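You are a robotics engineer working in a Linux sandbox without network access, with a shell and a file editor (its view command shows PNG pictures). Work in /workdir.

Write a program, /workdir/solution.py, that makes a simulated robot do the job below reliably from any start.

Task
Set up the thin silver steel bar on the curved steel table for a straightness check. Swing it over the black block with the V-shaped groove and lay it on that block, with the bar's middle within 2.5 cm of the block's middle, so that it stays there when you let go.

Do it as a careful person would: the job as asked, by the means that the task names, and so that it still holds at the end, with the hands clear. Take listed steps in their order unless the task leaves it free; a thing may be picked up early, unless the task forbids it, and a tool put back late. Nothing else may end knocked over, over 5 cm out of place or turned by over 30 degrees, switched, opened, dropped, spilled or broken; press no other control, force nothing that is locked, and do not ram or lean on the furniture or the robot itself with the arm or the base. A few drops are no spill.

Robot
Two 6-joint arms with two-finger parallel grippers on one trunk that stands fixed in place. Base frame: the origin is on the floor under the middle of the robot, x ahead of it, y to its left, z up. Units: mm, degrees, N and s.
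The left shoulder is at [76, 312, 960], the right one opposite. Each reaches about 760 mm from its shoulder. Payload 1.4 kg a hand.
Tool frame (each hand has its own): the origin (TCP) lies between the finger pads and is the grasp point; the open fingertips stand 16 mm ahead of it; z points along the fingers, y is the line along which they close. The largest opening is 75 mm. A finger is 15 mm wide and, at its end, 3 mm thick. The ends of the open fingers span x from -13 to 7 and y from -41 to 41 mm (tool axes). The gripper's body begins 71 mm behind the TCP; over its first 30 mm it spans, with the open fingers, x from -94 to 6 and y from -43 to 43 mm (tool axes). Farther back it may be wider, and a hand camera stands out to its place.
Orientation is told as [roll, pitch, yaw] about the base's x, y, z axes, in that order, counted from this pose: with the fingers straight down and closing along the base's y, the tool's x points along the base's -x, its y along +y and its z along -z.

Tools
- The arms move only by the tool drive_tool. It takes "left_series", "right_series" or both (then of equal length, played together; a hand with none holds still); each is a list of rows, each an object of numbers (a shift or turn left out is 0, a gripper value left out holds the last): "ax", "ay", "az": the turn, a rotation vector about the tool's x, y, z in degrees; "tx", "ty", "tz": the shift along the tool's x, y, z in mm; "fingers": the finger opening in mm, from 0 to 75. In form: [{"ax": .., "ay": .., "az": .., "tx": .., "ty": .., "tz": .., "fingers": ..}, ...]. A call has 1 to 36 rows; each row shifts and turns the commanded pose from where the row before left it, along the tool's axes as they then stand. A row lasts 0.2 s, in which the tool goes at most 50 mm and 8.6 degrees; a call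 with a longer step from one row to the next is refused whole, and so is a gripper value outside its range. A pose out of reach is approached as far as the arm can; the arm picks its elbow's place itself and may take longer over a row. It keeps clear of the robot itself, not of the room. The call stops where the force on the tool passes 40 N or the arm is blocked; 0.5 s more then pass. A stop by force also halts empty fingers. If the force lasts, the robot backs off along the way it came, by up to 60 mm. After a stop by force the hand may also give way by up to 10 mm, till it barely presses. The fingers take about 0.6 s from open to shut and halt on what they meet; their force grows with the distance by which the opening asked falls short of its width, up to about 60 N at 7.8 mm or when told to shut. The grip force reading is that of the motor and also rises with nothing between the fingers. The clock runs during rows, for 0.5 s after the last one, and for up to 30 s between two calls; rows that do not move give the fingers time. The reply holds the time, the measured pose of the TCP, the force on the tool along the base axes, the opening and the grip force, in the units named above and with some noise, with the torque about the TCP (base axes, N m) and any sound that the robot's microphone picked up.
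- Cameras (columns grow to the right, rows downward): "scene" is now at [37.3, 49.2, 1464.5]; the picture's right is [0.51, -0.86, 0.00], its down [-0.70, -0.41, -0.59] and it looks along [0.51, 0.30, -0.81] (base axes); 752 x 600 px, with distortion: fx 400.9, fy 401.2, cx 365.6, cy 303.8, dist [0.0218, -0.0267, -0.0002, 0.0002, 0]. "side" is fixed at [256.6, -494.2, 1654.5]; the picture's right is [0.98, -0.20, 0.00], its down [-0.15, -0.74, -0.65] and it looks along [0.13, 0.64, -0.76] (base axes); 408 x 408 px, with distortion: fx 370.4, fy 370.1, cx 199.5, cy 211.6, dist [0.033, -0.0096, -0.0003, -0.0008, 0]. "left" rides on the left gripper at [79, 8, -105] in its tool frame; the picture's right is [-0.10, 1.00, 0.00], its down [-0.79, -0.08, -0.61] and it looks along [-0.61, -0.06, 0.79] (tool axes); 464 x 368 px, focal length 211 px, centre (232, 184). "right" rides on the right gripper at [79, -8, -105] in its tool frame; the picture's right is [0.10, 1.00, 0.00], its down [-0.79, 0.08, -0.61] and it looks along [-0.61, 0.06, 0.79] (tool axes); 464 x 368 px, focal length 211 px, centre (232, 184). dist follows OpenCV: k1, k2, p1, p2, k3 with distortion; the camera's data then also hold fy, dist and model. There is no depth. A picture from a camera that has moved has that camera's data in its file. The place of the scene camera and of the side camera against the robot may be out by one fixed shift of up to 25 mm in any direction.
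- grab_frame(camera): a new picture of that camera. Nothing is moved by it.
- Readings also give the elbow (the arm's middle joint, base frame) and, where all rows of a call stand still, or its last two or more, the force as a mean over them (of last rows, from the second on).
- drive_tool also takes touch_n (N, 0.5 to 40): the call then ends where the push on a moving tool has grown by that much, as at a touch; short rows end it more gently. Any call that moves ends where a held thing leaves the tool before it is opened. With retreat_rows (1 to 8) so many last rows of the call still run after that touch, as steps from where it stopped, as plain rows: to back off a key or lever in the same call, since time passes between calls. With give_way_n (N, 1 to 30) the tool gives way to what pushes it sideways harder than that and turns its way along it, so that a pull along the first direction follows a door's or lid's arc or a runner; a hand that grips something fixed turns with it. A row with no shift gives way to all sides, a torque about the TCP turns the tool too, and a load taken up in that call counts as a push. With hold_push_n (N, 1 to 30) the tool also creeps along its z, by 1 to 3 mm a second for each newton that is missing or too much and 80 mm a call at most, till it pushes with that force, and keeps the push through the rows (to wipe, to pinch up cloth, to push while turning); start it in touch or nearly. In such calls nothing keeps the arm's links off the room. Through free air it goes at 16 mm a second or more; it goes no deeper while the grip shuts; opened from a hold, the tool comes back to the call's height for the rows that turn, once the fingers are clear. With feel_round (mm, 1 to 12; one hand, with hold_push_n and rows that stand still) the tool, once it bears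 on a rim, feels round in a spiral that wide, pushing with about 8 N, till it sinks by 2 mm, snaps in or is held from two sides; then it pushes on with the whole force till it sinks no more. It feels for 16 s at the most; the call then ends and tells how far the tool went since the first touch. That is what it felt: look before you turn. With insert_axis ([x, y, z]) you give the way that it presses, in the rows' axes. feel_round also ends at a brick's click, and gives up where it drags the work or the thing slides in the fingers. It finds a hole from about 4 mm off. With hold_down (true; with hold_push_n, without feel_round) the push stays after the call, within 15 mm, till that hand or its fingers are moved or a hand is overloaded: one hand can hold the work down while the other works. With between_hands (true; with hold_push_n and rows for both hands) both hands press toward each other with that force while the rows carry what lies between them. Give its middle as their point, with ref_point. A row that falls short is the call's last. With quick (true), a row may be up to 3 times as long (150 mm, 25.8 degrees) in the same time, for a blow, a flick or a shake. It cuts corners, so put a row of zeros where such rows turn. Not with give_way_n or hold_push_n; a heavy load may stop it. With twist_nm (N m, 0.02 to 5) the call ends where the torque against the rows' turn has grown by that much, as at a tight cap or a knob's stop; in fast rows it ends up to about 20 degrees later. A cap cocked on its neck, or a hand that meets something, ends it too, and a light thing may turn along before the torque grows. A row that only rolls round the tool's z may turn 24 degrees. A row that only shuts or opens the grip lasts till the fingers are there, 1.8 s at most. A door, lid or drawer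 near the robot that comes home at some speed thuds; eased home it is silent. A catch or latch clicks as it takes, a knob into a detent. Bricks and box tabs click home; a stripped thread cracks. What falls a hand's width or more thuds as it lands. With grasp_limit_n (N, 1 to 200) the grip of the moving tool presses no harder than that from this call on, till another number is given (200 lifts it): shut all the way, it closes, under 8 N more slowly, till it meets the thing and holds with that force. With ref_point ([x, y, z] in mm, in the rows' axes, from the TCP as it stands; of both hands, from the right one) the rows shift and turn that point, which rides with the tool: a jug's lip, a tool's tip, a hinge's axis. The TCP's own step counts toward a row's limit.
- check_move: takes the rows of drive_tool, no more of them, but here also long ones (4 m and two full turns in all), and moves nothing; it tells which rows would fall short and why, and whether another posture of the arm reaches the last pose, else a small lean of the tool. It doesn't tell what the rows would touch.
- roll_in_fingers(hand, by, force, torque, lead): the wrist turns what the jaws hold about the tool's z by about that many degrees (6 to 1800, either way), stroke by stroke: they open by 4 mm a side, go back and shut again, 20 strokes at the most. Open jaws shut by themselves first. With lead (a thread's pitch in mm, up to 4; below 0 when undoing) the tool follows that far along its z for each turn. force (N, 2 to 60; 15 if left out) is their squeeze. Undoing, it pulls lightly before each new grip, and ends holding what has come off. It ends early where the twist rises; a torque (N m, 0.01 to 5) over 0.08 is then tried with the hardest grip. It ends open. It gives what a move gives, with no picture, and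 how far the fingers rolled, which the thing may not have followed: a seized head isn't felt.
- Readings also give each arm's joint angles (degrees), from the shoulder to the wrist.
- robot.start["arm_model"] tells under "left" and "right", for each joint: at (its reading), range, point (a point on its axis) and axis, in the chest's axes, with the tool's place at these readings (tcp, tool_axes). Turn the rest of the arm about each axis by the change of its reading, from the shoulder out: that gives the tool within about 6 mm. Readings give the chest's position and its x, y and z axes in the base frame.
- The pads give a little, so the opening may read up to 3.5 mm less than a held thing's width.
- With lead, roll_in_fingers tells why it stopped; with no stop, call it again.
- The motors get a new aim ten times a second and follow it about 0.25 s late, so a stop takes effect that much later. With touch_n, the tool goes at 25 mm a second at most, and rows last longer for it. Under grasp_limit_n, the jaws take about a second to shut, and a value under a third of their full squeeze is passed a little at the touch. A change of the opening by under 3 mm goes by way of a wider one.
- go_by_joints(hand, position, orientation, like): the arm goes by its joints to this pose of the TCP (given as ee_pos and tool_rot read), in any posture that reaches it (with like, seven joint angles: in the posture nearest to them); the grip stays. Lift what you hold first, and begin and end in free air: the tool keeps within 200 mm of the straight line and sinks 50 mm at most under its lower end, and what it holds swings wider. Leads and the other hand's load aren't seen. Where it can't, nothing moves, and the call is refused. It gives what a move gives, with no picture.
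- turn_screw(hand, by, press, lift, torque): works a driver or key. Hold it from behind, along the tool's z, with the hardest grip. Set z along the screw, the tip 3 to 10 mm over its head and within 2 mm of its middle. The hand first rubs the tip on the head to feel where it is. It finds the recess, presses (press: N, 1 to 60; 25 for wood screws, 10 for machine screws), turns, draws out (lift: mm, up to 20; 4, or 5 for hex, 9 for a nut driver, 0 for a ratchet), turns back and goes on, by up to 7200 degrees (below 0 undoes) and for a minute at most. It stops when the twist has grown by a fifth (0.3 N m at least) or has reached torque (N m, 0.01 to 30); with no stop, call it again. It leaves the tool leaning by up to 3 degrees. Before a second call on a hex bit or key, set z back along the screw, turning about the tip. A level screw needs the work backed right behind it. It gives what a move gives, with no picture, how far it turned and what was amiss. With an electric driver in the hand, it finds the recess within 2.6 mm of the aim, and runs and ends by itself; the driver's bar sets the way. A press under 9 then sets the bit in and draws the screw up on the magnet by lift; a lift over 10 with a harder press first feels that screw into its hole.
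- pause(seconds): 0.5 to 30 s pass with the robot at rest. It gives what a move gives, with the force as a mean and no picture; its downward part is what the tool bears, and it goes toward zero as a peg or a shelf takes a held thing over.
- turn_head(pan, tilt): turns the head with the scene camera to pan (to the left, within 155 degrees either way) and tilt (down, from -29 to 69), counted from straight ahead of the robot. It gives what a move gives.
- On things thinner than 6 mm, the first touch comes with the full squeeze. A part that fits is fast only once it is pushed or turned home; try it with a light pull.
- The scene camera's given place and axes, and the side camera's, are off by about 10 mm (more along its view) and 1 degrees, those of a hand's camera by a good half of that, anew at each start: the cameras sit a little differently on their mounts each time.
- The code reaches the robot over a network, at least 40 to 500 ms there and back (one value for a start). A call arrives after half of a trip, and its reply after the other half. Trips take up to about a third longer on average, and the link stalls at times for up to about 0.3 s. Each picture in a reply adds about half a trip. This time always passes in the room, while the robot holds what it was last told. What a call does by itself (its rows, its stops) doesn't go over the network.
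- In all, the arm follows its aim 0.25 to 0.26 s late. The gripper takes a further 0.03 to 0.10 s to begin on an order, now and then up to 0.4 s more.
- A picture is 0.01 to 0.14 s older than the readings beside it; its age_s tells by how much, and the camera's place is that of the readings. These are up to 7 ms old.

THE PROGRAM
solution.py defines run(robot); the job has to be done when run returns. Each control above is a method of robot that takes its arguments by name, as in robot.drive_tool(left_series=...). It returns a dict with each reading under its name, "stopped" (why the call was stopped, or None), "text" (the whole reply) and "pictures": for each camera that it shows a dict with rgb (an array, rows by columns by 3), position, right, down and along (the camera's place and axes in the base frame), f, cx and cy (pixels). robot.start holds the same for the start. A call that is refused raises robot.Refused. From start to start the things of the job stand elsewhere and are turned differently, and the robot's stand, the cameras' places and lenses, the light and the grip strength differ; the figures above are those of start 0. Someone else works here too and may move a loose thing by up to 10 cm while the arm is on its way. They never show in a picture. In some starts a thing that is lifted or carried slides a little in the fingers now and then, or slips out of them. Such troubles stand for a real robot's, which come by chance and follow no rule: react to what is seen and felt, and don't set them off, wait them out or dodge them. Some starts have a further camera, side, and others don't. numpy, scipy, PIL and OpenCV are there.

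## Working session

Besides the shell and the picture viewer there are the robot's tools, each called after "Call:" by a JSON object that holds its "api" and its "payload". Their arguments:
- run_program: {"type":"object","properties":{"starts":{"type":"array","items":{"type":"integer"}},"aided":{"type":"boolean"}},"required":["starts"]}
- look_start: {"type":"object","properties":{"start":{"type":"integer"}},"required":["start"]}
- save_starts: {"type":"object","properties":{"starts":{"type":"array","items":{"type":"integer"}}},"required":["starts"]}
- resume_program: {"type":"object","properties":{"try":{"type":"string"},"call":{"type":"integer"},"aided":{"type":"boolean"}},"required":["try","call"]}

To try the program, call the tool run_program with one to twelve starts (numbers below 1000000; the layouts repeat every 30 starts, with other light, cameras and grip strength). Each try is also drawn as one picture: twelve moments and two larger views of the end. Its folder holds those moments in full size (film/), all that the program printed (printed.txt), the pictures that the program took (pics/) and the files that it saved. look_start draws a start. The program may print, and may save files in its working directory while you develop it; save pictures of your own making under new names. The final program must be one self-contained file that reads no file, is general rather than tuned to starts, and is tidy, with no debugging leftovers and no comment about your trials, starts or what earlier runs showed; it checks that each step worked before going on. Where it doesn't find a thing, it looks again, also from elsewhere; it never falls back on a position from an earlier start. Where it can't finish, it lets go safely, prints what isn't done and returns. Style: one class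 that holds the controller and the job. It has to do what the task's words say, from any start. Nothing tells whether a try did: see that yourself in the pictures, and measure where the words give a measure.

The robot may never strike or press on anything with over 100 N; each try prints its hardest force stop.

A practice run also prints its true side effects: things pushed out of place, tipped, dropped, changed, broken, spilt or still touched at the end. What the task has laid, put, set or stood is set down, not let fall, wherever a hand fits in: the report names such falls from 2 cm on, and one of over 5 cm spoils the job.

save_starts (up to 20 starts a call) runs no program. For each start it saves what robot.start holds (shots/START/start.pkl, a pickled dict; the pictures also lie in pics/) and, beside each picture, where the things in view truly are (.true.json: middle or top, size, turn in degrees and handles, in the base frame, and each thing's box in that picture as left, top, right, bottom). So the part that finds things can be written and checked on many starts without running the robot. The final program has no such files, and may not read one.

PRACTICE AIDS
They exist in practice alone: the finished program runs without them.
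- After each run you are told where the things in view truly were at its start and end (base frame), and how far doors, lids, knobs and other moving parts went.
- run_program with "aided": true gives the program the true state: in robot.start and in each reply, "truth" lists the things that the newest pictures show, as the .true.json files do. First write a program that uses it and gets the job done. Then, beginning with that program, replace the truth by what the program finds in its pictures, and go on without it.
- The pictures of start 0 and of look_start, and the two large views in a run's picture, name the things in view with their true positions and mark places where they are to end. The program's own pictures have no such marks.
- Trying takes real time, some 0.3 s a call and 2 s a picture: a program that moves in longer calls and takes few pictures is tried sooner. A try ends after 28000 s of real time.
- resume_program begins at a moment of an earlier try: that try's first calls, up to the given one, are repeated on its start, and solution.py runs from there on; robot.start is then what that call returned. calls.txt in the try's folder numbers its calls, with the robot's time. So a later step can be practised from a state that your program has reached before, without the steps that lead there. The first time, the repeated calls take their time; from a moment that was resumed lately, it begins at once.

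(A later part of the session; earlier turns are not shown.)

View /workdir/dev/m0.png

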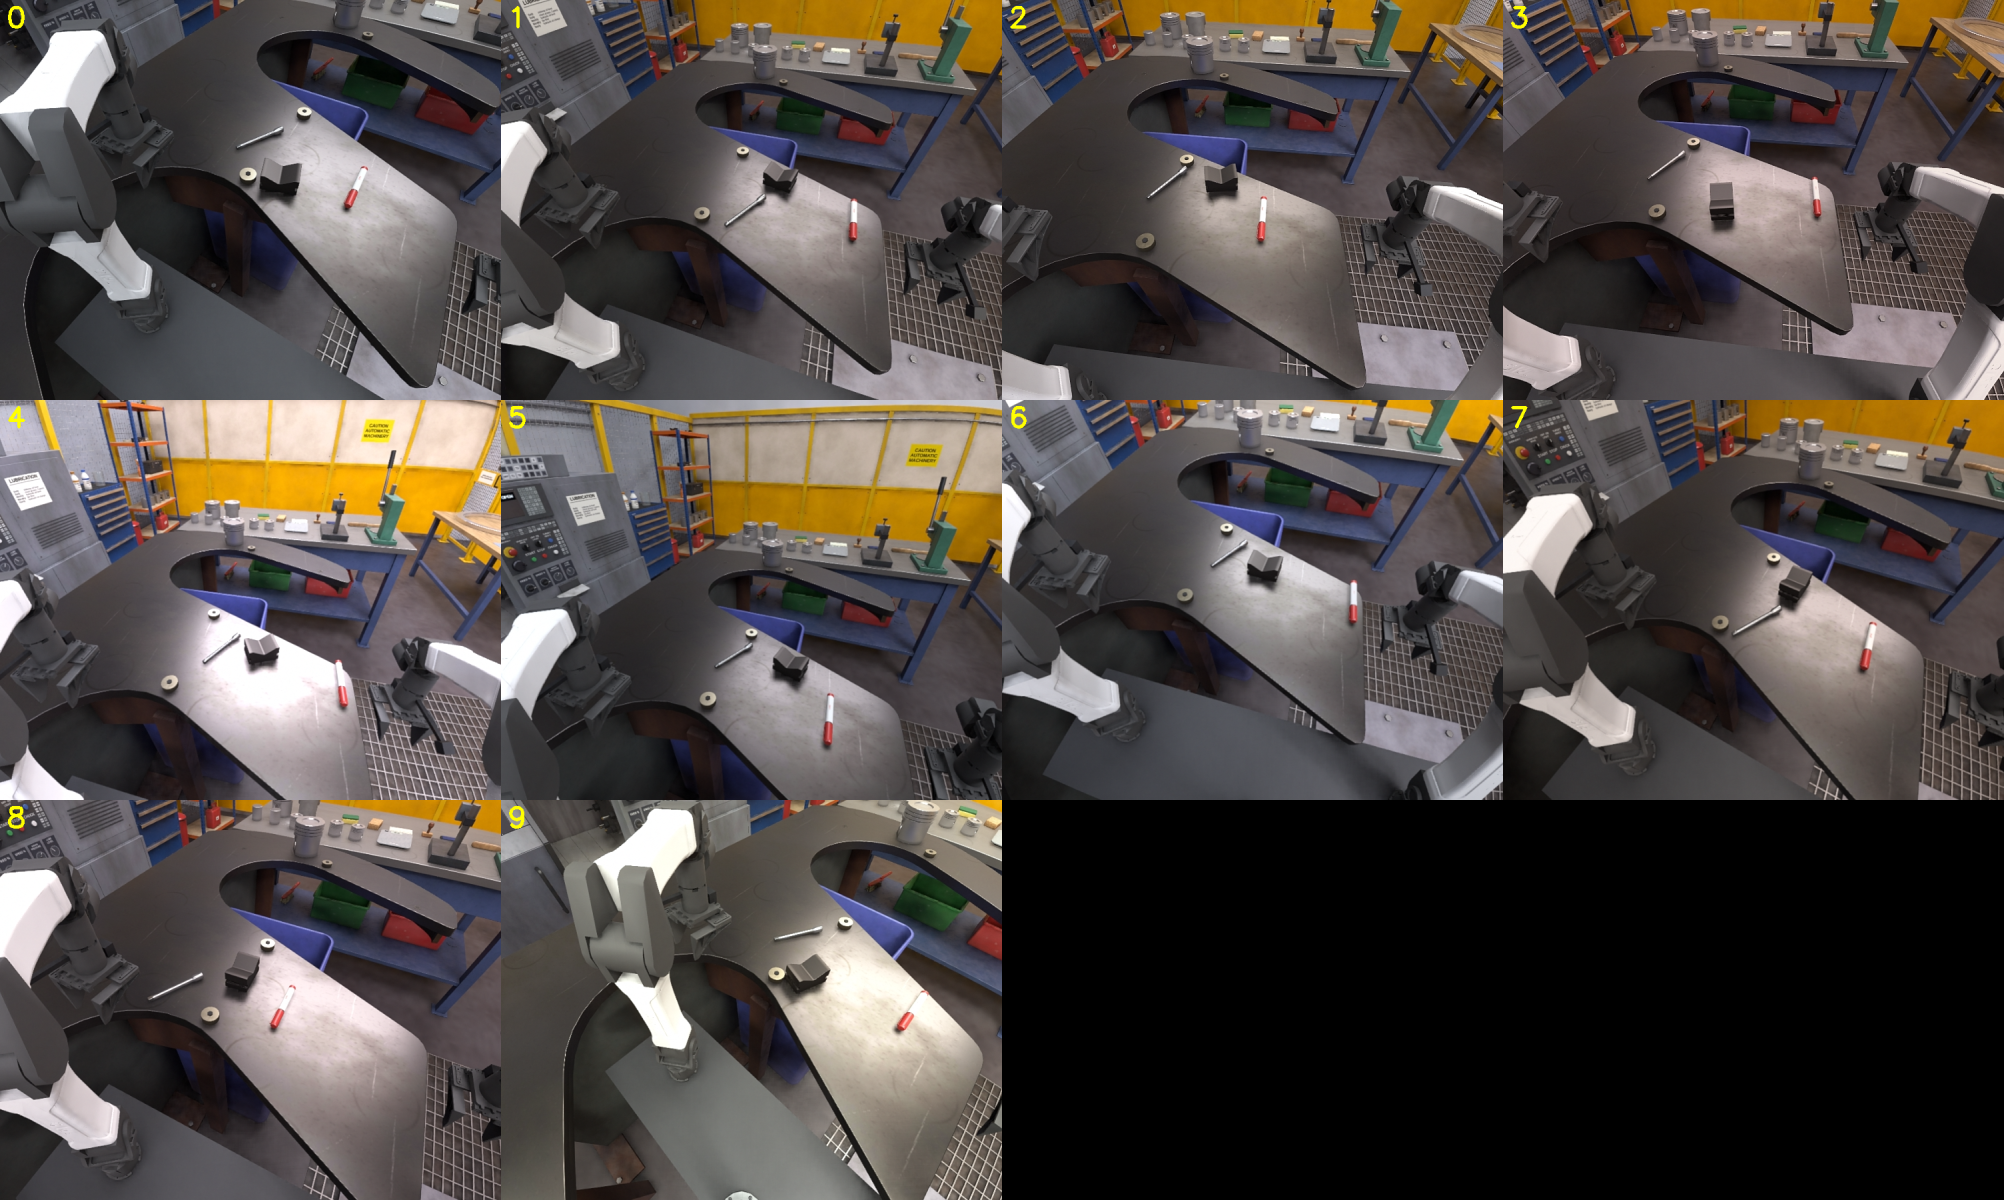

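View /workdir/dev/m2.png

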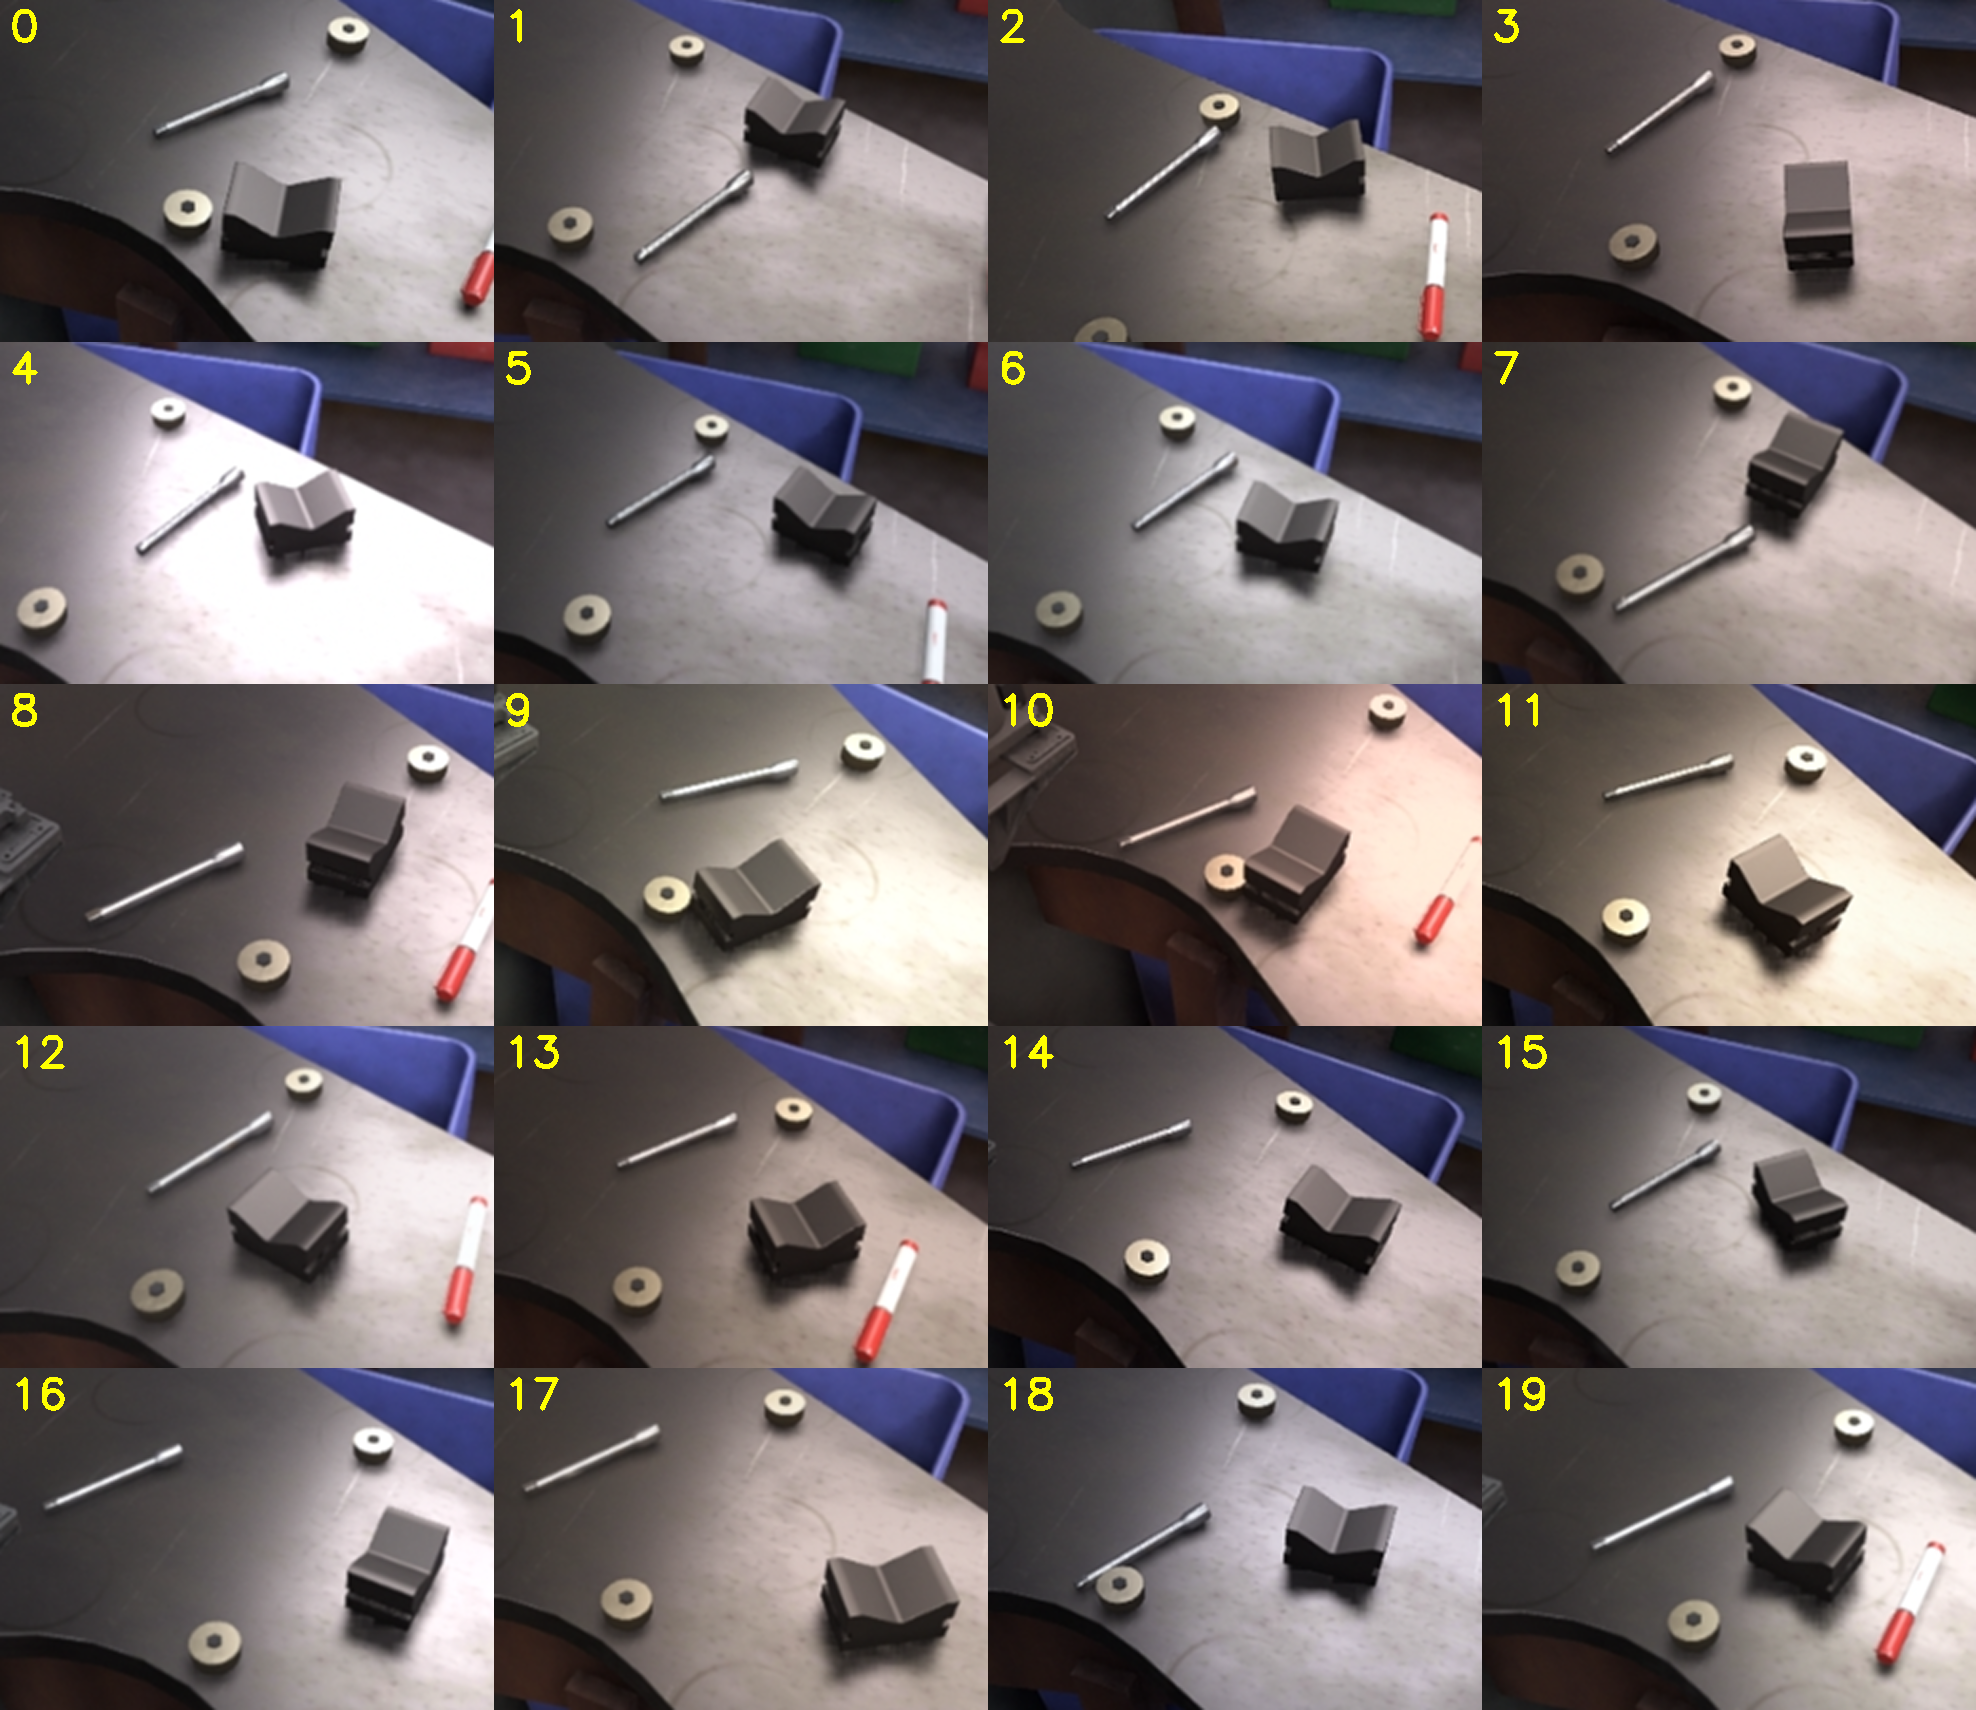

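```bash
cd /workdir; cat > dev/kin.py <<'E'
import pickle,numpy as np,json,cv2
from scipy.spatial.transform import Rotation as Rot
def load(i): return pickle.load(open(f'/workdir/shots/{i}/start.pkl','rb'))
def truth(i): return {t['name']:t for t in json.load(open(f'/workdir/shots/{i}/pics/000_scene.true.json'))['things']}
R0=np.diag([-1.,1,-1])
def rv(v): return cv2.Rodrigues(np.asarray(v,float))[0]
class Arm:
    def __init__(s,start,hand):
        m=start['arm_model'][hand]; k=[0,1,3,4,5,6]
        s.at=np.array(m['at'])[k]; s.rng=np.array(m['range'])[k]
        s.pt=np.array(m['point'])[k]+start['chest position']; s.ax=np.array(m['axis'])[k]
        s.tcp=np.array(m['tcp'])+start['chest position']; s.R=np.array(m['tool_axes']).T
    def fk(s,q):
        R=np.eye(3);t=np.zeros(3);P=[];A=[]
        for p,a,d in zip(s.pt,s.ax,np.radians(q-s.at)):
            P.append(R@p+t);A.append(R@a)
            r=rv(a*d); t=t+R@(p-r@p); R=R@r
        return R@s.tcp+t,R@s.R,np.array(P),np.array(A)
    def ik(s,p,R,q=None):
        q=s.at.copy() if q is None else q.copy()
        for it in range(60):
            pp,RR,P,A=s.fk(q)
            e=np.r_[p-pp,200*cv2.Rodrigues(R@RR.T)[0].ravel()]
            if np.linalg.norm(e)<0.3: break
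            J=np.vstack([np.cross(A,pp-P).T,200*A.T])
            d=np.degrees(J.T@np.linalg.solve(J@J.T+100*np.eye(6),e))
            d*=min(1,20/np.abs(d).max()); q=np.clip(q+d,s.rng[:,0],s.rng[:,1])
        return q,np.linalg.norm(e)
def grip(az,lean,roll):
    # az: heading of the tool (direction of -x), lean forward, roll about the bar
    return rv([0,0,np.radians(az)])@rv([np.radians(roll),0,0])@rv([0,-np.radians(lean),0])@R0
if __name__=='__main__':
    s=load(0);a=Arm(s,'left')
    print(np.linalg.norm(np.diff(a.pt,axis=0),axis=1))
    for i in range(20):
        T=truth(i);b=T['extension bar'];v=T['vee block']
        out=[]
        for lean in (0,10,20,25,30,35,40):
            best=None
            for roll in (0,-10,10):
                q,e=a.ik(np.array(b['centre'])+[0,0,8],grip(-30,lean,roll))
                if e<1: best=(roll,int(q[2]));break
            pl=None
            for roll in (0,-10,10,-20,20,-30,30):
                for az in (v['yaw']+90,v['yaw']-90):
                    q,e=a.ik(np.array(v['centre'])+[0,0,25],grip(az,lean,roll),np.array([0,40,70,40,90,0.]))
                    if e<1 and q[2]>25: pl=(roll,int((az+180)%360-180),int(q[2]));break
                if pl:break
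            out.append(f'{lean}:{best}/{pl}')
        print(i,b['centre'][:2],v['centre'][:2],' '.join(out))
E
python3 dev/kin.py; python3 -c "
import sys; sys.path.insert(0,'/workdir/dev')
from kin import *
a=Arm(load(0),'left')
for e in (2,10,20,30,40,60,90,120,175):
    q=a.at.copy();q[2]=e;P=a.fk(q)[2];print(e,np.linalg.norm(P[3]-P[1]))
"
```

```text
[ 45.54656957 263.97520717 252.18665706  83.8464072   53.03027437]
0 [564.0, 322.0] [452.0, 206.0] 0:None/(-10, 18, 53) 10:None/(0, 18, 60) 20:(0, 29)/(0, 18, 75) 25:(0, 46)/(0, 18, 81) 30:(0, 58)/(0, 18, 87) 35:(0, 68)/(0, 18, 93) 40:(0, 76)/(0, 18, 99)
1 [476.0, 171.0] [621.0, 105.0] 0:None/None 10:(0, 54)/None 20:(0, 73)/None 25:(0, 81)/None 30:(0, 89)/None 35:(0, 96)/None 40:(0, 103)/(-10, -11, 30)
2 [578.0, 291.0] [598.0, 137.0] 0:None/None 10:None/None 20:(10, 40)/(-30, 14, 27) 25:(0, 38)/(-30, 14, 46) 30:(0, 52)/(-20, 14, 43) 35:(0, 63)/(-10, 14, 39) 40:(0, 72)/(0, 14, 37)
3 [611.0, 315.0] [470.0, 116.0] 0:None/(20, -79, 60) 10:None/(10, -79, 55) 20:None/(0, -79, 49) 25:(10, 25)/(0, -79, 56) 30:(0, 13)/(0, -79, 62) 35:(0, 43)/(0, -79, 68) 40:(0, 56)/(0, -79, 73)
4 [528.0, 184.0] [535.0, 66.0] 0:None/None 10:(10, 23)/(-30, 26, 52) 20:(0, 52)/(-20, 26, 47) 25:(0, 63)/(-20, 26, 56) 30:(0, 73)/(-10, 26, 40) 35:(0, 81)/(-10, 26, 50) 40:(0, 89)/(0, 26, 33)
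5 [606.0, 278.0] [615.0, 99.0] 0:None/None 10:None/None 20:None/None 25:(10, 32)/None 30:(0, 30)/None 35:(0, 49)/None 40:(0, 61)/(0, -15, 27)
6 [568.0, 215.0] [530.0, 94.0] 0:None/None 10:None/None 20:(0, 13)/(-20, -4, 39) 25:(0, 44)/(0, -4, 27) 30:(0, 57)/(0, -4, 48) 35:(0, 68)/(0, -4, 60) 40:(0, 77)/(0, -4, 70)
7 [427.0, 201.0] [584.0, 155.0] 0:(0, 62)/(-20, 84, 34) 10:(0, 77)/(-20, 84, 25) 20:(0, 91)/(20, -96, 34) 25:(0, 97)/(20, -96, 37) 30:(0, 103)/(20, -96, 39) 35:(0, 109)/(20, -96, 40) 40:(0, 115)/(20, -96, 40)
8 [418.0, 404.0] [529.0, 270.0] 0:(0, 70)/(-10, 93, 52) 10:(0, 80)/(-10, 93, 49) 20:(0, 89)/(-10, 93, 44) 25:(0, 94)/(10, -87, 52) 30:(0, 98)/(10, -87, 53) 35:(0, 102)/(10, -87, 53) 40:(0, 107)/(10, -87, 53)
9 [543.0, 336.0] [422.0, 221.0] 0:None/(0, -111, 76) 10:(10, 37)/(0, -111, 73) 20:(0, 46)/(0, 69, 75) 25:(0, 58)/(0, 69, 75) 30:(0, 67)/(0, 69, 76) 35:(0, 75)/(0, 69, 77) 40:(0, 82)/(0, 69, 77)
10 [417.0, 355.0] [414.0, 228.0] 0:(0, 73)/(0, 88, 79) 10:(0, 84)/(0, 88, 76) 20:(0, 94)/(0, -92, 78) 25:(0, 99)/(0, -92, 79) 30:(0, 103)/(0, -92, 79) 35:(0, 108)/(0, -92, 80) 40:(0, 112)/(0, -92, 81)
11 [565.0, 362.0] [481.0, 182.0] 0:None/None 10:None/(0, -18, 40) 20:(10, 48)/(0, -18, 64) 25:(0, 41)/(0, -18, 74) 30:(0, 54)/(0, -18, 82) 35:(0, 63)/(0, -18, 90) 40:(0, 72)/(0, -18, 97)
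12 [548.0, 313.0] [464.0, 195.0] 0:None/None 10:(10, 31)/(0, -18, 52) 20:(0, 45)/(0, -18, 72) 25:(0, 57)/(0, -18, 80) 30:(0, 66)/(0, -18, 88) 35:(0, 74)/(0, -18, 95) 40:(0, 82)/(0, -18, 102)
13 [569.0, 351.0] [504.0, 176.0] 0:None/(10, -133, 62) 10:None/(-10, 47, 51) 20:(10, 46)/(-10, 47, 61) 25:(0, 40)/(0, 47, 44) 30:(0, 53)/(0, 47, 51) 35:(0, 63)/(0, 47, 56) 40:(0, 71)/(0, 47, 61)
14 [558.0, 382.0] [570.0, 151.0] 0:None/None 10:None/None 20:(0, 23)/None 25:(0, 43)/(-20, -2, 37) 30:(0, 54)/(0, -2, 36) 35:(0, 64)/(0, -2, 53) 40:(0, 72)/(0, -2, 65)
15 [532.0, 252.0] [534.0, 105.0] 0:None/None 10:(10, 40)/None 20:(0, 55)/(20, -48, 45) 25:(0, 65)/(10, -48, 45) 30:(0, 74)/(0, -48, 46) 35:(0, 82)/(0, -48, 58) 40:(0, 89)/(0, -48, 68)
16 [516.0, 479.0] [510.0, 172.0] 0:None/(-10, 88, 56) 10:(10, 41)/(-10, 88, 49) 20:(0, 34)/(10, -92, 55) 25:(0, 46)/(10, -92, 57) 30:(0, 55)/(10, -92, 60) 35:(0, 62)/(10, -92, 61) 40:(0, 68)/(10, -92, 63)
17 [519.0, 399.0] [464.0, 86.0] 0:None/(-10, 36, 40) 10:(10, 52)/(-10, 36, 53) 20:(0, 53)/(-10, 36, 63) 25:(0, 62)/(0, 36, 46) 30:(0, 69)/(0, 36, 52) 35:(0, 76)/(0, 36, 57) 40:(0, 82)/(0, 36, 62)
18 [431.0, 284.0] [497.0, 112.0] 0:(0, 68)/None 10:(0, 80)/(-20, 3, 41) 20:(0, 92)/(0, 3, 41) 25:(0, 98)/(0, 3, 54) 30:(0, 103)/(0, 3, 64) 35:(0, 109)/(0, 3, 73) 40:(0, 114)/(0, 3, 81)
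19 [478.0, 374.0] [488.0, 229.0] 0:(10, 57)/None 10:(0, 60)/(0, -8, 42) 20:(0, 74)/(0, -8, 66) 25:(0, 80)/(0, -8, 75) 30:(0, 86)/(0, -8, 83) 35:(0, 91)/(0, -8, 90) 40:(0, 97)/(0, -8, 98)
2 513.4533983025816
10 515.8859754913117
20 515.3942990296791
30 510.98263053041626
40 502.68459611561934
60 474.71159986537253
90 406.1174217365629
120 309.88997407924563
175 84.90904317682407
```

```bash
cd /workdir; python3 -c "
import sys; sys.path.insert(0,'/workdir/dev')
from kin import *
t=[]
for i in (2,3,4,6):
    im=load(i)['pictures']['scene']['rgb'][:,:,::-1]
    t.append(cv2.resize(im[230:530,500:752] if i in(2,3,6) else im[300:600,500:752],None,fx=2,fy=2,interpolation=cv2.INTER_CUBIC))
a=np.hstack(t)
t=[]
for i in (0,3,6,9):
    im=load(i)['pictures']['side']['rgb'][:,:,::-1]
    t.append(cv2.resize(im,(504,504),interpolation=cv2.INTER_CUBIC))
cv2.imwrite('dev/v.png',np.vstack([a,np.hstack(t)]))
for i in range(20):
    p=load(i)['pictures']; print(i,p['scene']['f'],p['scene']['rgb'].shape,p['left']['f'],p['left']['rgb'].shape,p['side']['position'],p['side']['f'], 'dist' in p['left'])
"
```

```text
0 400.9 (600, 752, 3) 211.1 (368, 464, 3) [ 256.6 -494.2 1654.5] 370.4 False
1 367.9 (600, 752, 3) 211.1 (368, 464, 3) [ -12.9  389.2 1722.9] 436.0 False
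2 378.6 (600, 752, 3) 211.1 (368, 464, 3) [ 130.1  581.9 1674.5] 441.5 False
3 374.4 (600, 752, 3) 211.1 (368, 464, 3) [-179.7  441.6 2027.6] 556.1 False
4 351.9 (600, 752, 3) 211.1 (368, 464, 3) [ 966.8  168.5 1691.8] 556.1 False
5 364.1 (600, 752, 3) 211.1 (368, 464, 3) [ 966.4  613.7 1501.3] 463.4 False
6 352.7 (600, 752, 3) 211.1 (368, 464, 3) [-101.3  406.3 1632.1] 492.5 False
7 367.9 (600, 752, 3) 211.1 (368, 464, 3) [  38.7  387.1 1749.3] 464.3 False
8 403.7 (600, 752, 3) 211.1 (368, 464, 3) [ 785.  -221.2 1748.9] 556.1 False
9 364.9 (600, 752, 3) 211.1 (368, 464, 3) [ 291.3 -529.6 1633.4] 368.5 False
10 365.7 (600, 752, 3) 211.1 (368, 464, 3) [ 633.3 -441.7 1661. ] 556.1 False
11 371.3 (600, 752, 3) 211.1 (368, 464, 3) [1072.8  159.5 1624.3] 556.1 False
12 380.6 (600, 752, 3) 211.1 (368, 464, 3) [  77.1  558.8 1672.3] 518.8 False
13 381.7 (600, 752, 3) 211.1 (368, 464, 3) [1176.6   93.  1472.8] 556.1 False
14 371.9 (600, 752, 3) 211.1 (368, 464, 3) [ 195.3 -549.6 1563. ] 373.1 False
15 348.8 (600, 752, 3) 211.1 (368, 464, 3) [ 261.7 -458.6 1693.3] 389.7 False
16 391.3 (600, 752, 3) 211.1 (368, 464, 3) [ 882.6  268.  1775.9] 387.2 False
17 401.3 (600, 752, 3) 211.1 (368, 464, 3) [ 223.8 -681.2 1957.4] 499.8 False
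18 367.2 (600, 752, 3) 211.1 (368, 464, 3) [1032.1  101.9 1582.9] 556.1 False
19 389.8 (600, 752, 3) 211.1 (368, 464, 3) [ 709.5  485.6 1725.1] 556.1 False
```

View /workdir/dev/v.png

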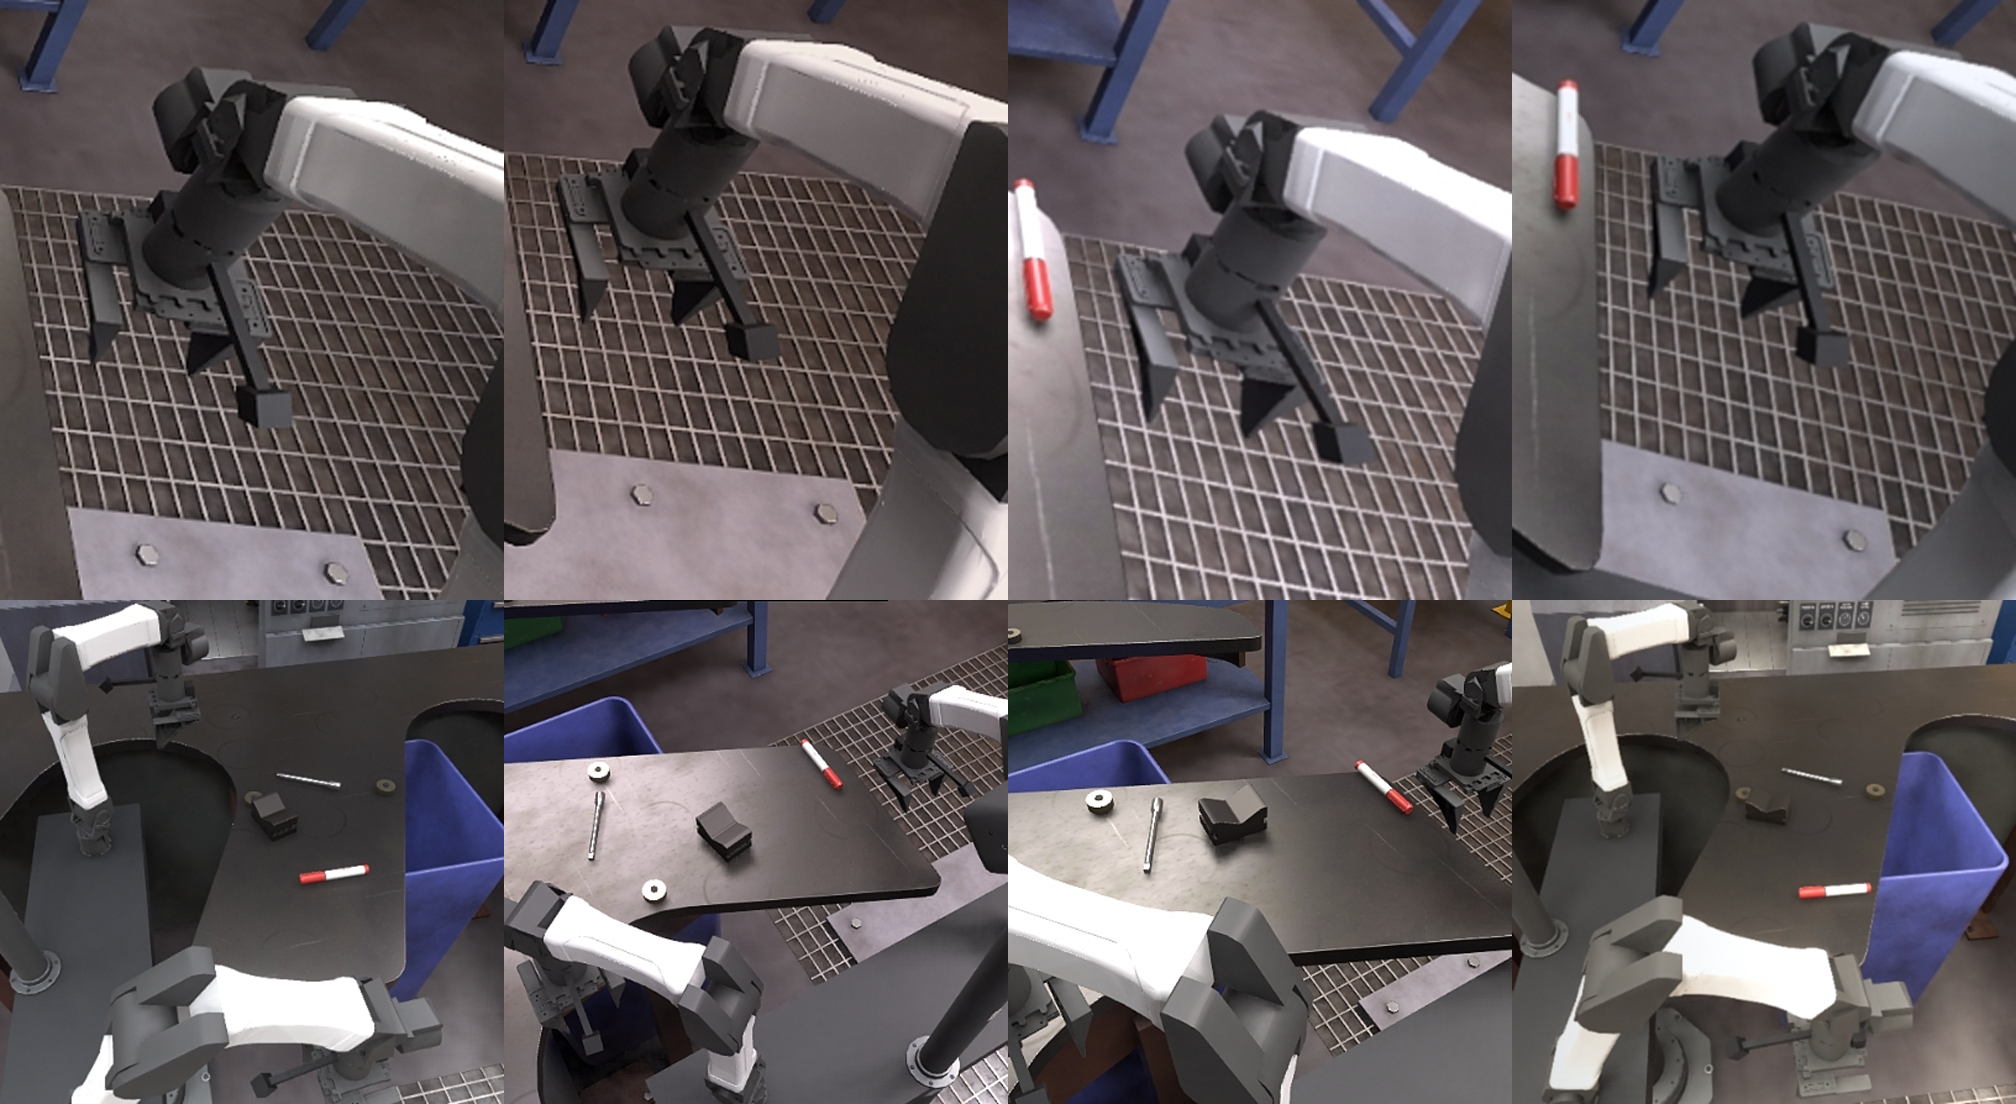

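```bash
cd /workdir; cat > solution.py <<'E'
import numpy as np, cv2, pickle
from scipy.spatial.transform import Rotation as Rot
R0=np.diag([-1.,1,-1])
def rv(v): return cv2.Rodrigues(np.asarray(v,float))[0]
def grip(az,lean,roll): return rv([0,0,np.radians(az)])@rv([np.radians(roll),0,0])@rv([0,-np.radians(lean),0])@R0
def pose(r): return np.array(r['left_ee_pos'],float),Rot.from_euler('xyz',r['left_tool_rot'],degrees=True).as_matrix()@R0
def run(robot):
    log=[]
    st={'r':robot.start}
    def show(tag,r,p=None,R=None):
        st['r']=r; log.append((tag,r))
        pp,RR=pose(r)
        ex='' if p is None else f"err {np.round(pp-p,1)} {np.round(np.degrees(cv2.Rodrigues(RR@R.T)[0].ravel()),1)}"
        print(tag,r['t'],pp,ex,r['left_wrist_force'],r['left_joint angles'],r['left_finger_gap'],r['left_finger_force'],r['stopped'],list(r.get('pictures',{})))
    def rows(p0,Ra,p,R,step=30,ang=6):
        w=cv2.Rodrigues(Ra.T@R)[0].ravel()
        n=int(max(1,np.ceil(np.linalg.norm(p-p0)/step),np.ceil(np.degrees(np.linalg.norm(w))/ang)))
        out=[]
        for k in range(n):
            t=(Ra@rv(w*k/n)).T@(p-p0)/n; a=np.degrees(w/n)
            out.append(dict(tx=t[0],ty=t[1],tz=t[2],ax=a[0],ay=a[1],az=a[2]))
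        return out
    def move(tag,p,R,step=30,**kw):
        p0,Ra=pose(st['r'])
        r=robot.drive_tool(left_series=rows(p0,Ra,p,R,step),**kw); show(tag,r,p,R); return r
    T={t['name']:t for t in robot.start['truth']}
    print(T)
    b=np.array(T['extension bar']['centre']); v=np.array(T['vee block']['centre'])
    p,R=pose(robot.start)
    r=move('up',p+[20,0,50],R); print(r['text'])
    for k in range(3): show('zero',robot.drive_tool(left_series=[{}]))
    R=grip(-30,30,0)
    print(robot.check_move(left_series=rows(*pose(st['r']),b+[-50,0,130],R)))
    move('over',b+[-50,0,130],R)
    move('over',b+[-50,0,130],R)
    for k in range(2): show('zero',robot.drive_tool(left_series=[{}]))
    r=robot.grab_frame(camera='left'); print({k:v for k,v in r.items() if k!='pictures'}); log.append(('f',r))
    move('over2',b+[-20,10,80],R)
    log.append(('f',robot.grab_frame(camera='left')))
    move('over3',b+[0,0,45],R)
    log.append(('f',robot.grab_frame(camera='left')))
    r=move('down',b+[0,0,-15],R,step=5,touch_n=4); print(r['text'])
    log.append(('f',robot.grab_frame(camera='left')))
    log.append(('f',robot.grab_frame(camera='scene')))
    log.append(('f',robot.grab_frame(camera='side')))
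    show('zero',robot.drive_tool(left_series=[{},{},{}]))
    r=robot.drive_tool(left_series=[{'fingers':0}]); show('shut',r); print(r['text'])
    log.append(('f',robot.grab_frame(camera='left')))
    p,R=pose(st['r'])
    move('lift',p+[0,0,90],R,step=15)
    log.append(('f',robot.grab_frame(camera='left')))
    az=T['vee block']['yaw']+90; az=(az+110)%180-110
    R=grip(az,30,0)
    move('overblock',v+[0,0,100],R)
    log.append(('f',robot.grab_frame(camera='left')))
    move('overblock',v+[0,0,55],R)
    log.append(('f',robot.grab_frame(camera='left')))
    r=move('down',v+[0,0,0],R,step=5,touch_n=4); print(r['text'])
    log.append(('f',robot.grab_frame(camera='left')))
    log.append(('f',robot.grab_frame(camera='scene')))
    r=robot.drive_tool(left_series=[{'fingers':25}]); show('open',r); print(r['text'])
    log.append(('f',robot.grab_frame(camera='left')))
    p,R=pose(st['r'])
    move('lift',p+[0,0,80],R,step=15)
    log.append(('f',robot.grab_frame(camera='left')))
    log.append(('f',robot.grab_frame(camera='scene')))
    pickle.dump(log,open('log.pkl','wb'))
E
```

```text
(no output)
```

Call:
{"api": "run_program", "payload": {"starts": [0], "aided": true}}

```text
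start 0: the program ran to its end; ended at 31 s after 35 calls; force stops 0; side effects: none; picture: runs/002_start0/film.png
truly, at the start (base frame, mm): extension bar middle [564.0, 322.0, 954.0], turned 150.0 degrees; vee block middle [452.0, 206.0, 969.0], turned -72.0 degrees; marker pen middle [530.0, 40.0, 954.0], turned -180.0 degrees
truly, at the end (base frame, mm): extension bar middle [564.0, 322.0, 954.0], turned 150.0 degrees; vee block middle [452.0, 206.0, 969.0], turned -72.0 degrees; marker pen middle [530.0, 40.0, 954.0], turned -180.0 degrees
ock 24.5 [ 450.1  205.9 1023.7] err [-1.9 -0.1 -0.3] [ 0.1  0.7 -0. ] [1.1, 1.9, 0.1] [17.3, 14.5, 0.0, 79.7, 61.3, 106.7, 31.5] 0.0 45.4 None []
down 26.1 [ 450.3  205.5 1019.8] err [-1.7 -0.5 50.8] [-0.   0.6  0.1] [4.6, -0.9, 2.9] [17.3, 14.4, 0.0, 80.7, 60.4, 106.6, 31.6] 0.0 45.9 stopped in row 2 (left hand): the force on the tool changed by as much as was asked; the commanded pose now lies on the row's line, as far along as the tool got []
t: 26.1
left_ee_pos: [450.3, 205.5, 1019.8]
left_tool_rot: [0.2, -29.4, 18.0]
left_wrist_force: [4.6, -0.9, 2.9]
left_wrist_torque: [0.02, 0.08, -0.05]
left_finger_gap: 0.0
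left_finger_force: 45.9
left_joint angles: [17.3, 14.4, 0.0, 80.7, 60.4, 106.6, 31.6]
left_elbow: [141.4, 274.5, 1217.0]
right_ee_pos: [396.9, -297.5, 884.1]
right_tool_rot: [0.4, 0.1, 0.4]
right_wrist_force: [-0.8, 0.2, -0.8]
right_wrist_torque: [-0.02, 0.02, 0.02]
right_finger_gap: 74.9
right_finger_force: 0.0
right_joint angles: [0.3, 26.8, 0.0, 93.3, 60.0, 89.6, -0.2]
right_elbow: [200.3, -301.4, 1198.2]
left joints allow a turn about the tool's z of: [160.0, -80.0]
chest position: [0.1, -0.0, 960.0]
chest axes: [[1.0, 0.0, 0.0], [0.0, 1.0, 0.0], [0.0, 0.0, 1.0]]
head pan, tilt: [30.6, 54.0]
stopped in row 2 (left hand): the force on the tool changed by as much as was asked; the commanded pose now lies on the row's line, as far along as the tool got
open 28.0 [ 449.8  205.5 1019.3]  [4.0, -0.3, 1.8] [17.3, 14.3, 0.0, 80.9, 60.3, 106.7, 32.0] 25.0 0.1 None []
t: 28.0
left_ee_pos: [449.8, 205.5, 1019.3]
left_tool_rot: [0.2, -29.3, 18.3]
left_wrist_force: [4.0, -0.3, 1.8]
left_mean force: [5.07, -0.98, 2.71]
left_wrist_torque: [0.0, 0.09, -0.06]
left_finger_gap: 25.0
left_finger_force: 0.1
left_joint angles: [17.3, 14.3, 0.0, 80.9, 60.3, 106.7, 32.0]
left_elbow: [142.1, 274.4, 1216.3]
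right_ee_pos: [396.9, -297.5, 884.1]
right_tool_rot: [0.4, 0.1, 0.4]
right_wrist_force: [-0.1, -0.9, -0.5]
right_mean force: [-0.13, -0.15, 0.05]
right_wrist_torque: [-0.02, -0.04, 0.02]
right_finger_gap: 74.9
right_finger_force: 0.0
right_joint angles: [0.3, 26.8, 0.0, 93.3, 60.0, 89.6, -0.2]
right_elbow: [200.3, -301.4, 1198.2]
left joints allow a turn about the tool's z of: [160.0, -80.0]
chest position: [0.1, -0.0, 960.0]
chest axes: [[1.0, 0.0, 0.0], [0.0, 1.0, 0.0], [0.0, 0.0, 1.0]]
head pan, tilt: [30.6, 54.0]
lift 30.3 [ 448.   206.8 1102.8] err [-1.8  1.3  3.5] [-0.3 -1.  -0. ] [-7.0, 2.4, -5.9] [17.2, 20.2, 0.0, 53.2, 81.1, 106.7, 31.9] 25.0 0.0 None []
```

```bash
cd /workdir; ls runs/002_start0 runs/002_start0/*/; grep -v -E '^(left_|right_|chest|head|t:)' runs/002_start0/printed.txt; cat runs/002_start0/calls.txt | cut -c1-200
```

```text
runs/002_start0:
calls.txt
film
film.png
log.pkl
pics
printed.txt
solution.py

runs/002_start0/film/:
00_0s.png
01_7s.png
02_7s.png
03_13s.png
04_15s.png
05_20s.png
06_20s.png
07_26s.png
08_27s.png
09_31s.png
10_31s.png
11_31s.png

runs/002_start0/pics/:
000_left.json
000_left.png
000_right.json
000_right.png
000_scene.json
000_scene.png
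000_side.json
000_side.png
011_left.json
011_left.png
013_left.json
013_left.png
016_left.json
016_left.png
018_left.json
018_left.png
019_scene.json
019_scene.png
020_side.json
020_side.png
023_left.json
023_left.png
026_left.json
026_left.png
028_left.json
028_left.png
030_left.json
030_left.png
033_left.json
033_left.png
034_scene.json
034_scene.png
036_left.json
036_left.png
038_left.json
038_left.png
039_scene.json
039_scene.png
{'extension bar': {'name': 'extension bar', 'centre': [564.0, 322.0, 954.0], 'size': [150.0, 18.0, 19.0], 'yaw': 150.0, 'tilt': 0, 'foot_top_z': [945.0, 964.0]}, 'vee block': {'name': 'vee block', 'centre': [452.0, 206.0, 969.0], 'size': [90.0, 60.0, 48.0], 'yaw': -72.0, 'tilt': 0, 'foot_top_z': [945.0, 993.0]}, 'marker pen': {'name': 'marker pen', 'centre': [530.0, 40.0, 954.0], 'size': [135.0, 20.0, 18.0], 'yaw': -180.0, 'tilt': 0, 'foot_top_z': [945.0, 963.0]}}
up 0.9 [ 237.2  463.1 1034.7] err [-19.9  -0.2 -49.8] [ 0.   0.  -0.1] [-2.8, -2.0, -1.5] [-36.1, 1.4, 0.0, 90.7, 87.6, 90.4, -35.9] 74.8 0.1 None []
left hand out of reach, approached as far as the arm can: row 1 (row 1: joint 4 at its end (1 is at the shoulder); short by 25.0 mm and 0.0 degrees)
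left joints allow a turn about the tool's z of: [60.0, -150.0]
zero 1.9 [ 237.2  463.1 1034.7]  [-2.3, -1.6, -1.5] [-36.1, 1.4, 0.0, 90.7, 87.6, 90.4, -35.9] 74.8 0.1 None []
zero 2.8 [ 237.3  463.1 1034.7]  [-1.8, -1.4, -2.3] [-36.1, 1.4, 0.0, 90.7, 87.6, 90.4, -35.9] 74.8 0.0 None []
zero 3.8 [ 237.3  463.2 1034.8]  [-1.6, -1.3, -1.9] [-36.1, 1.4, 0.0, 90.7, 87.6, 90.4, -35.9] 74.8 0.1 None []
{'stopped': None, 'text': 'every row is in reach', 'every row is in reach': '', 'truth': [{'name': 'extension bar', 'centre': [564.0, 322.0, 954.0], 'size': [150.0, 18.0, 19.0], 'yaw': 150.0, 'tilt': 0, 'foot_top_z': [945.0, 964.0]}, {'name': 'vee block', 'centre': [452.0, 206.0, 969.0], 'size': [90.0, 60.0, 48.0], 'yaw': -72.0, 'tilt': 0, 'foot_top_z': [945.0, 993.0]}, {'name': 'marker pen', 'centre': [530.0, 40.0, 954.0], 'size': [135.0, 20.0, 18.0], 'yaw': -180.0, 'tilt': 0, 'foot_top_z': [945.0, 963.0]}], 'pictures': {}}
over 7.0 [ 513.7  323.7 1088.7] err [-0.3  1.7  4.7] [ 0.4 -0.8  0.8] [-5.6, -0.1, -4.6] [-6.2, 37.1, 0.0, 30.2, 86.7, 73.5, -31.7] 74.8 0.1 None []
over 7.9 [ 514.   321.8 1079. ] err [ 0.  -0.2 -5. ] [-0.2  0.7 -0.1] [-3.7, -0.6, -2.5] [-6.2, 38.2, 0.0, 30.4, 87.2, 72.7, -32.4] 74.8 0.1 None []
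zero 8.9 [ 514.   321.6 1079. ]  [-1.0, -0.6, -1.0] [-6.1, 38.2, 0.0, 30.4, 87.2, 72.7, -32.3] 74.8 0.0 None []
zero 9.8 [ 514.   321.6 1079. ]  [-1.1, 0.7, -1.4] [-6.1, 38.2, 0.0, 30.4, 87.2, 72.7, -32.3] 74.8 0.1 None []
{'stopped': None, 'text': 'taken', 'taken': '', 'truth': [{'name': 'extension bar', 'centre': [564.0, 322.0, 954.0], 'size': [150.0, 18.0, 19.0], 'yaw': 150.0, 'tilt': 0, 'foot_top_z': [945.0, 964.0]}, {'name': 'vee block', 'centre': [452.0, 206.0, 969.0], 'size': [90.0, 60.0, 48.0], 'yaw': -72.0, 'tilt': 0, 'foot_top_z': [945.0, 993.0]}, {'name': 'marker pen', 'centre': [530.0, 40.0, 954.0], 'size': [135.0, 20.0, 18.0], 'yaw': -180.0, 'tilt': 0, 'foot_top_z': [945.0, 963.0]}]}
over2 11.4 [ 544.7  328.3 1042. ] err [ 0.7 -3.7  8. ] [ 0.1 -0.4 -0.5] [0.3, -0.8, 2.4] [-6.5, 40.3, 0.0, 36.7, 77.8, 72.5, -33.2] 74.8 0.2 None []
over3 12.9 [ 565.2  325.1 1000.2] err [1.2 3.1 1.2] [-0.3 -0.5 -0.3] [0.6, 0.9, 1.0] [-6.0, 41.3, 0.0, 45.3, 67.8, 72.5, -32.2] 74.8 0.0 None []
down 14.4 [ 564.7  325.5 1000.2] err [ 0.7  3.5 61.2] [-0.3 -0.4 -0.3] [-11.1, -1.3, -5.0] [-6.0, 41.4, 0.0, 45.1, 68.1, 72.5, -32.3] 74.8 0.2 stopped in row 2 (left hand): the force on the tool changed by as much as was asked; the commanded pose now lies on the row's line, as far along as the tool got []
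left joints allow a turn about the tool's z of: [80.0, -150.0]
stopped in row 2 (left hand): the force on the tool changed by as much as was asked; the commanded pose now lies on the row's line, as far along as the tool got
zero 16.9 [ 565.3  324.9 1001.9]  [-7.1, 0.1, -2.7] [-5.9, 41.8, 0.0, 44.1, 68.7, 72.8, -31.9] 74.8 0.0 None []
shut 18.4 [ 565.3  324.9 1002.7]  [0.8, 0.1, 1.1] [-5.9, 42.2, 0.0, 43.1, 69.4, 72.8, -31.9] 0.0 46.0 None []
left joints allow a turn about the tool's z of: [80.0, -150.0]
lift 20.1 [ 564.   325.2 1033.5] err [ -1.3   0.3 -59.2] [0. 0. 0.] [-3.3, -0.8, -0.8] [-5.9, 51.7, 0.0, 17.7, 85.3, 72.8, -32.0] 0.0 45.9 None []
overblock 22.9 [ 455.   205.6 1065.1] err [ 3.  -0.4 -3.9] [ 0.2  0.6 -0.4] [-0.2, 1.3, -0.7] [17.1, 18.2, 0.0, 65.1, 71.9, 106.5, 31.0] 0.0 45.8 None []
overblock 24.5 [ 450.1  205.9 1023.7] err [-1.9 -0.1 -0.3] [ 0.1  0.7 -0. ] [1.1, 1.9, 0.1] [17.3, 14.5, 0.0, 79.7, 61.3, 106.7, 31.5] 0.0 45.4 None []
down 26.1 [ 450.3  205.5 1019.8] err [-1.7 -0.5 50.8] [-0.   0.6  0.1] [4.6, -0.9, 2.9] [17.3, 14.4, 0.0, 80.7, 60.4, 106.6, 31.6] 0.0 45.9 stopped in row 2 (left hand): the force on the tool changed by as much as was asked; the commanded pose now lies on the row's line, as far along as the tool got []
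left joints allow a turn about the tool's z of: [160.0, -80.0]
stopped in row 2 (left hand): the force on the tool changed by as much as was asked; the commanded pose now lies on the row's line, as far along as the tool got
open 28.0 [ 449.8  205.5 1019.3]  [4.0, -0.3, 1.8] [17.3, 14.3, 0.0, 80.9, 60.3, 106.7, 32.0] 25.0 0.1 None []
left joints allow a turn about the tool's z of: [160.0, -80.0]
lift 30.3 [ 448.   206.8 1102.8] err [-1.8  1.3  3.5] [-0.3 -1.  -0. ] [-7.0, 2.4, -5.9] [17.2, 20.2, 0.0, 53.2, 81.1, 106.7, 31.9] 25.0 0.0 None []
1 0.9 s drive_tool
2 1.9 s drive_tool
3 2.8 s drive_tool
4 3.8 s drive_tool
5 4.0 s check_move
6 7.0 s drive_tool
7 7.9 s drive_tool
8 8.9 s drive_tool
9 9.8 s drive_tool
10 10.1 s grab_frame
11 11.4 s drive_tool
12 11.6 s grab_frame
13 12.9 s drive_tool
14 13.1 s grab_frame
15 14.4 s drive_tool
16 14.6 s grab_frame
17 15.0 s grab_frame
18 15.4 s grab_frame
19 16.9 s drive_tool
20 18.4 s drive_tool
21 18.7 s grab_frame
22 20.1 s drive_tool
23 20.4 s grab_frame
24 22.9 s drive_tool
25 23.1 s grab_frame
26 24.5 s drive_tool
27 24.8 s grab_frame
28 26.1 s drive_tool
29 26.3 s grab_frame
30 26.7 s grab_frame
31 28.0 s drive_tool
32 28.2 s grab_frame
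33 30.3 s drive_tool
34 30.5 s grab_frame
35 30.9 s grab_frame
```

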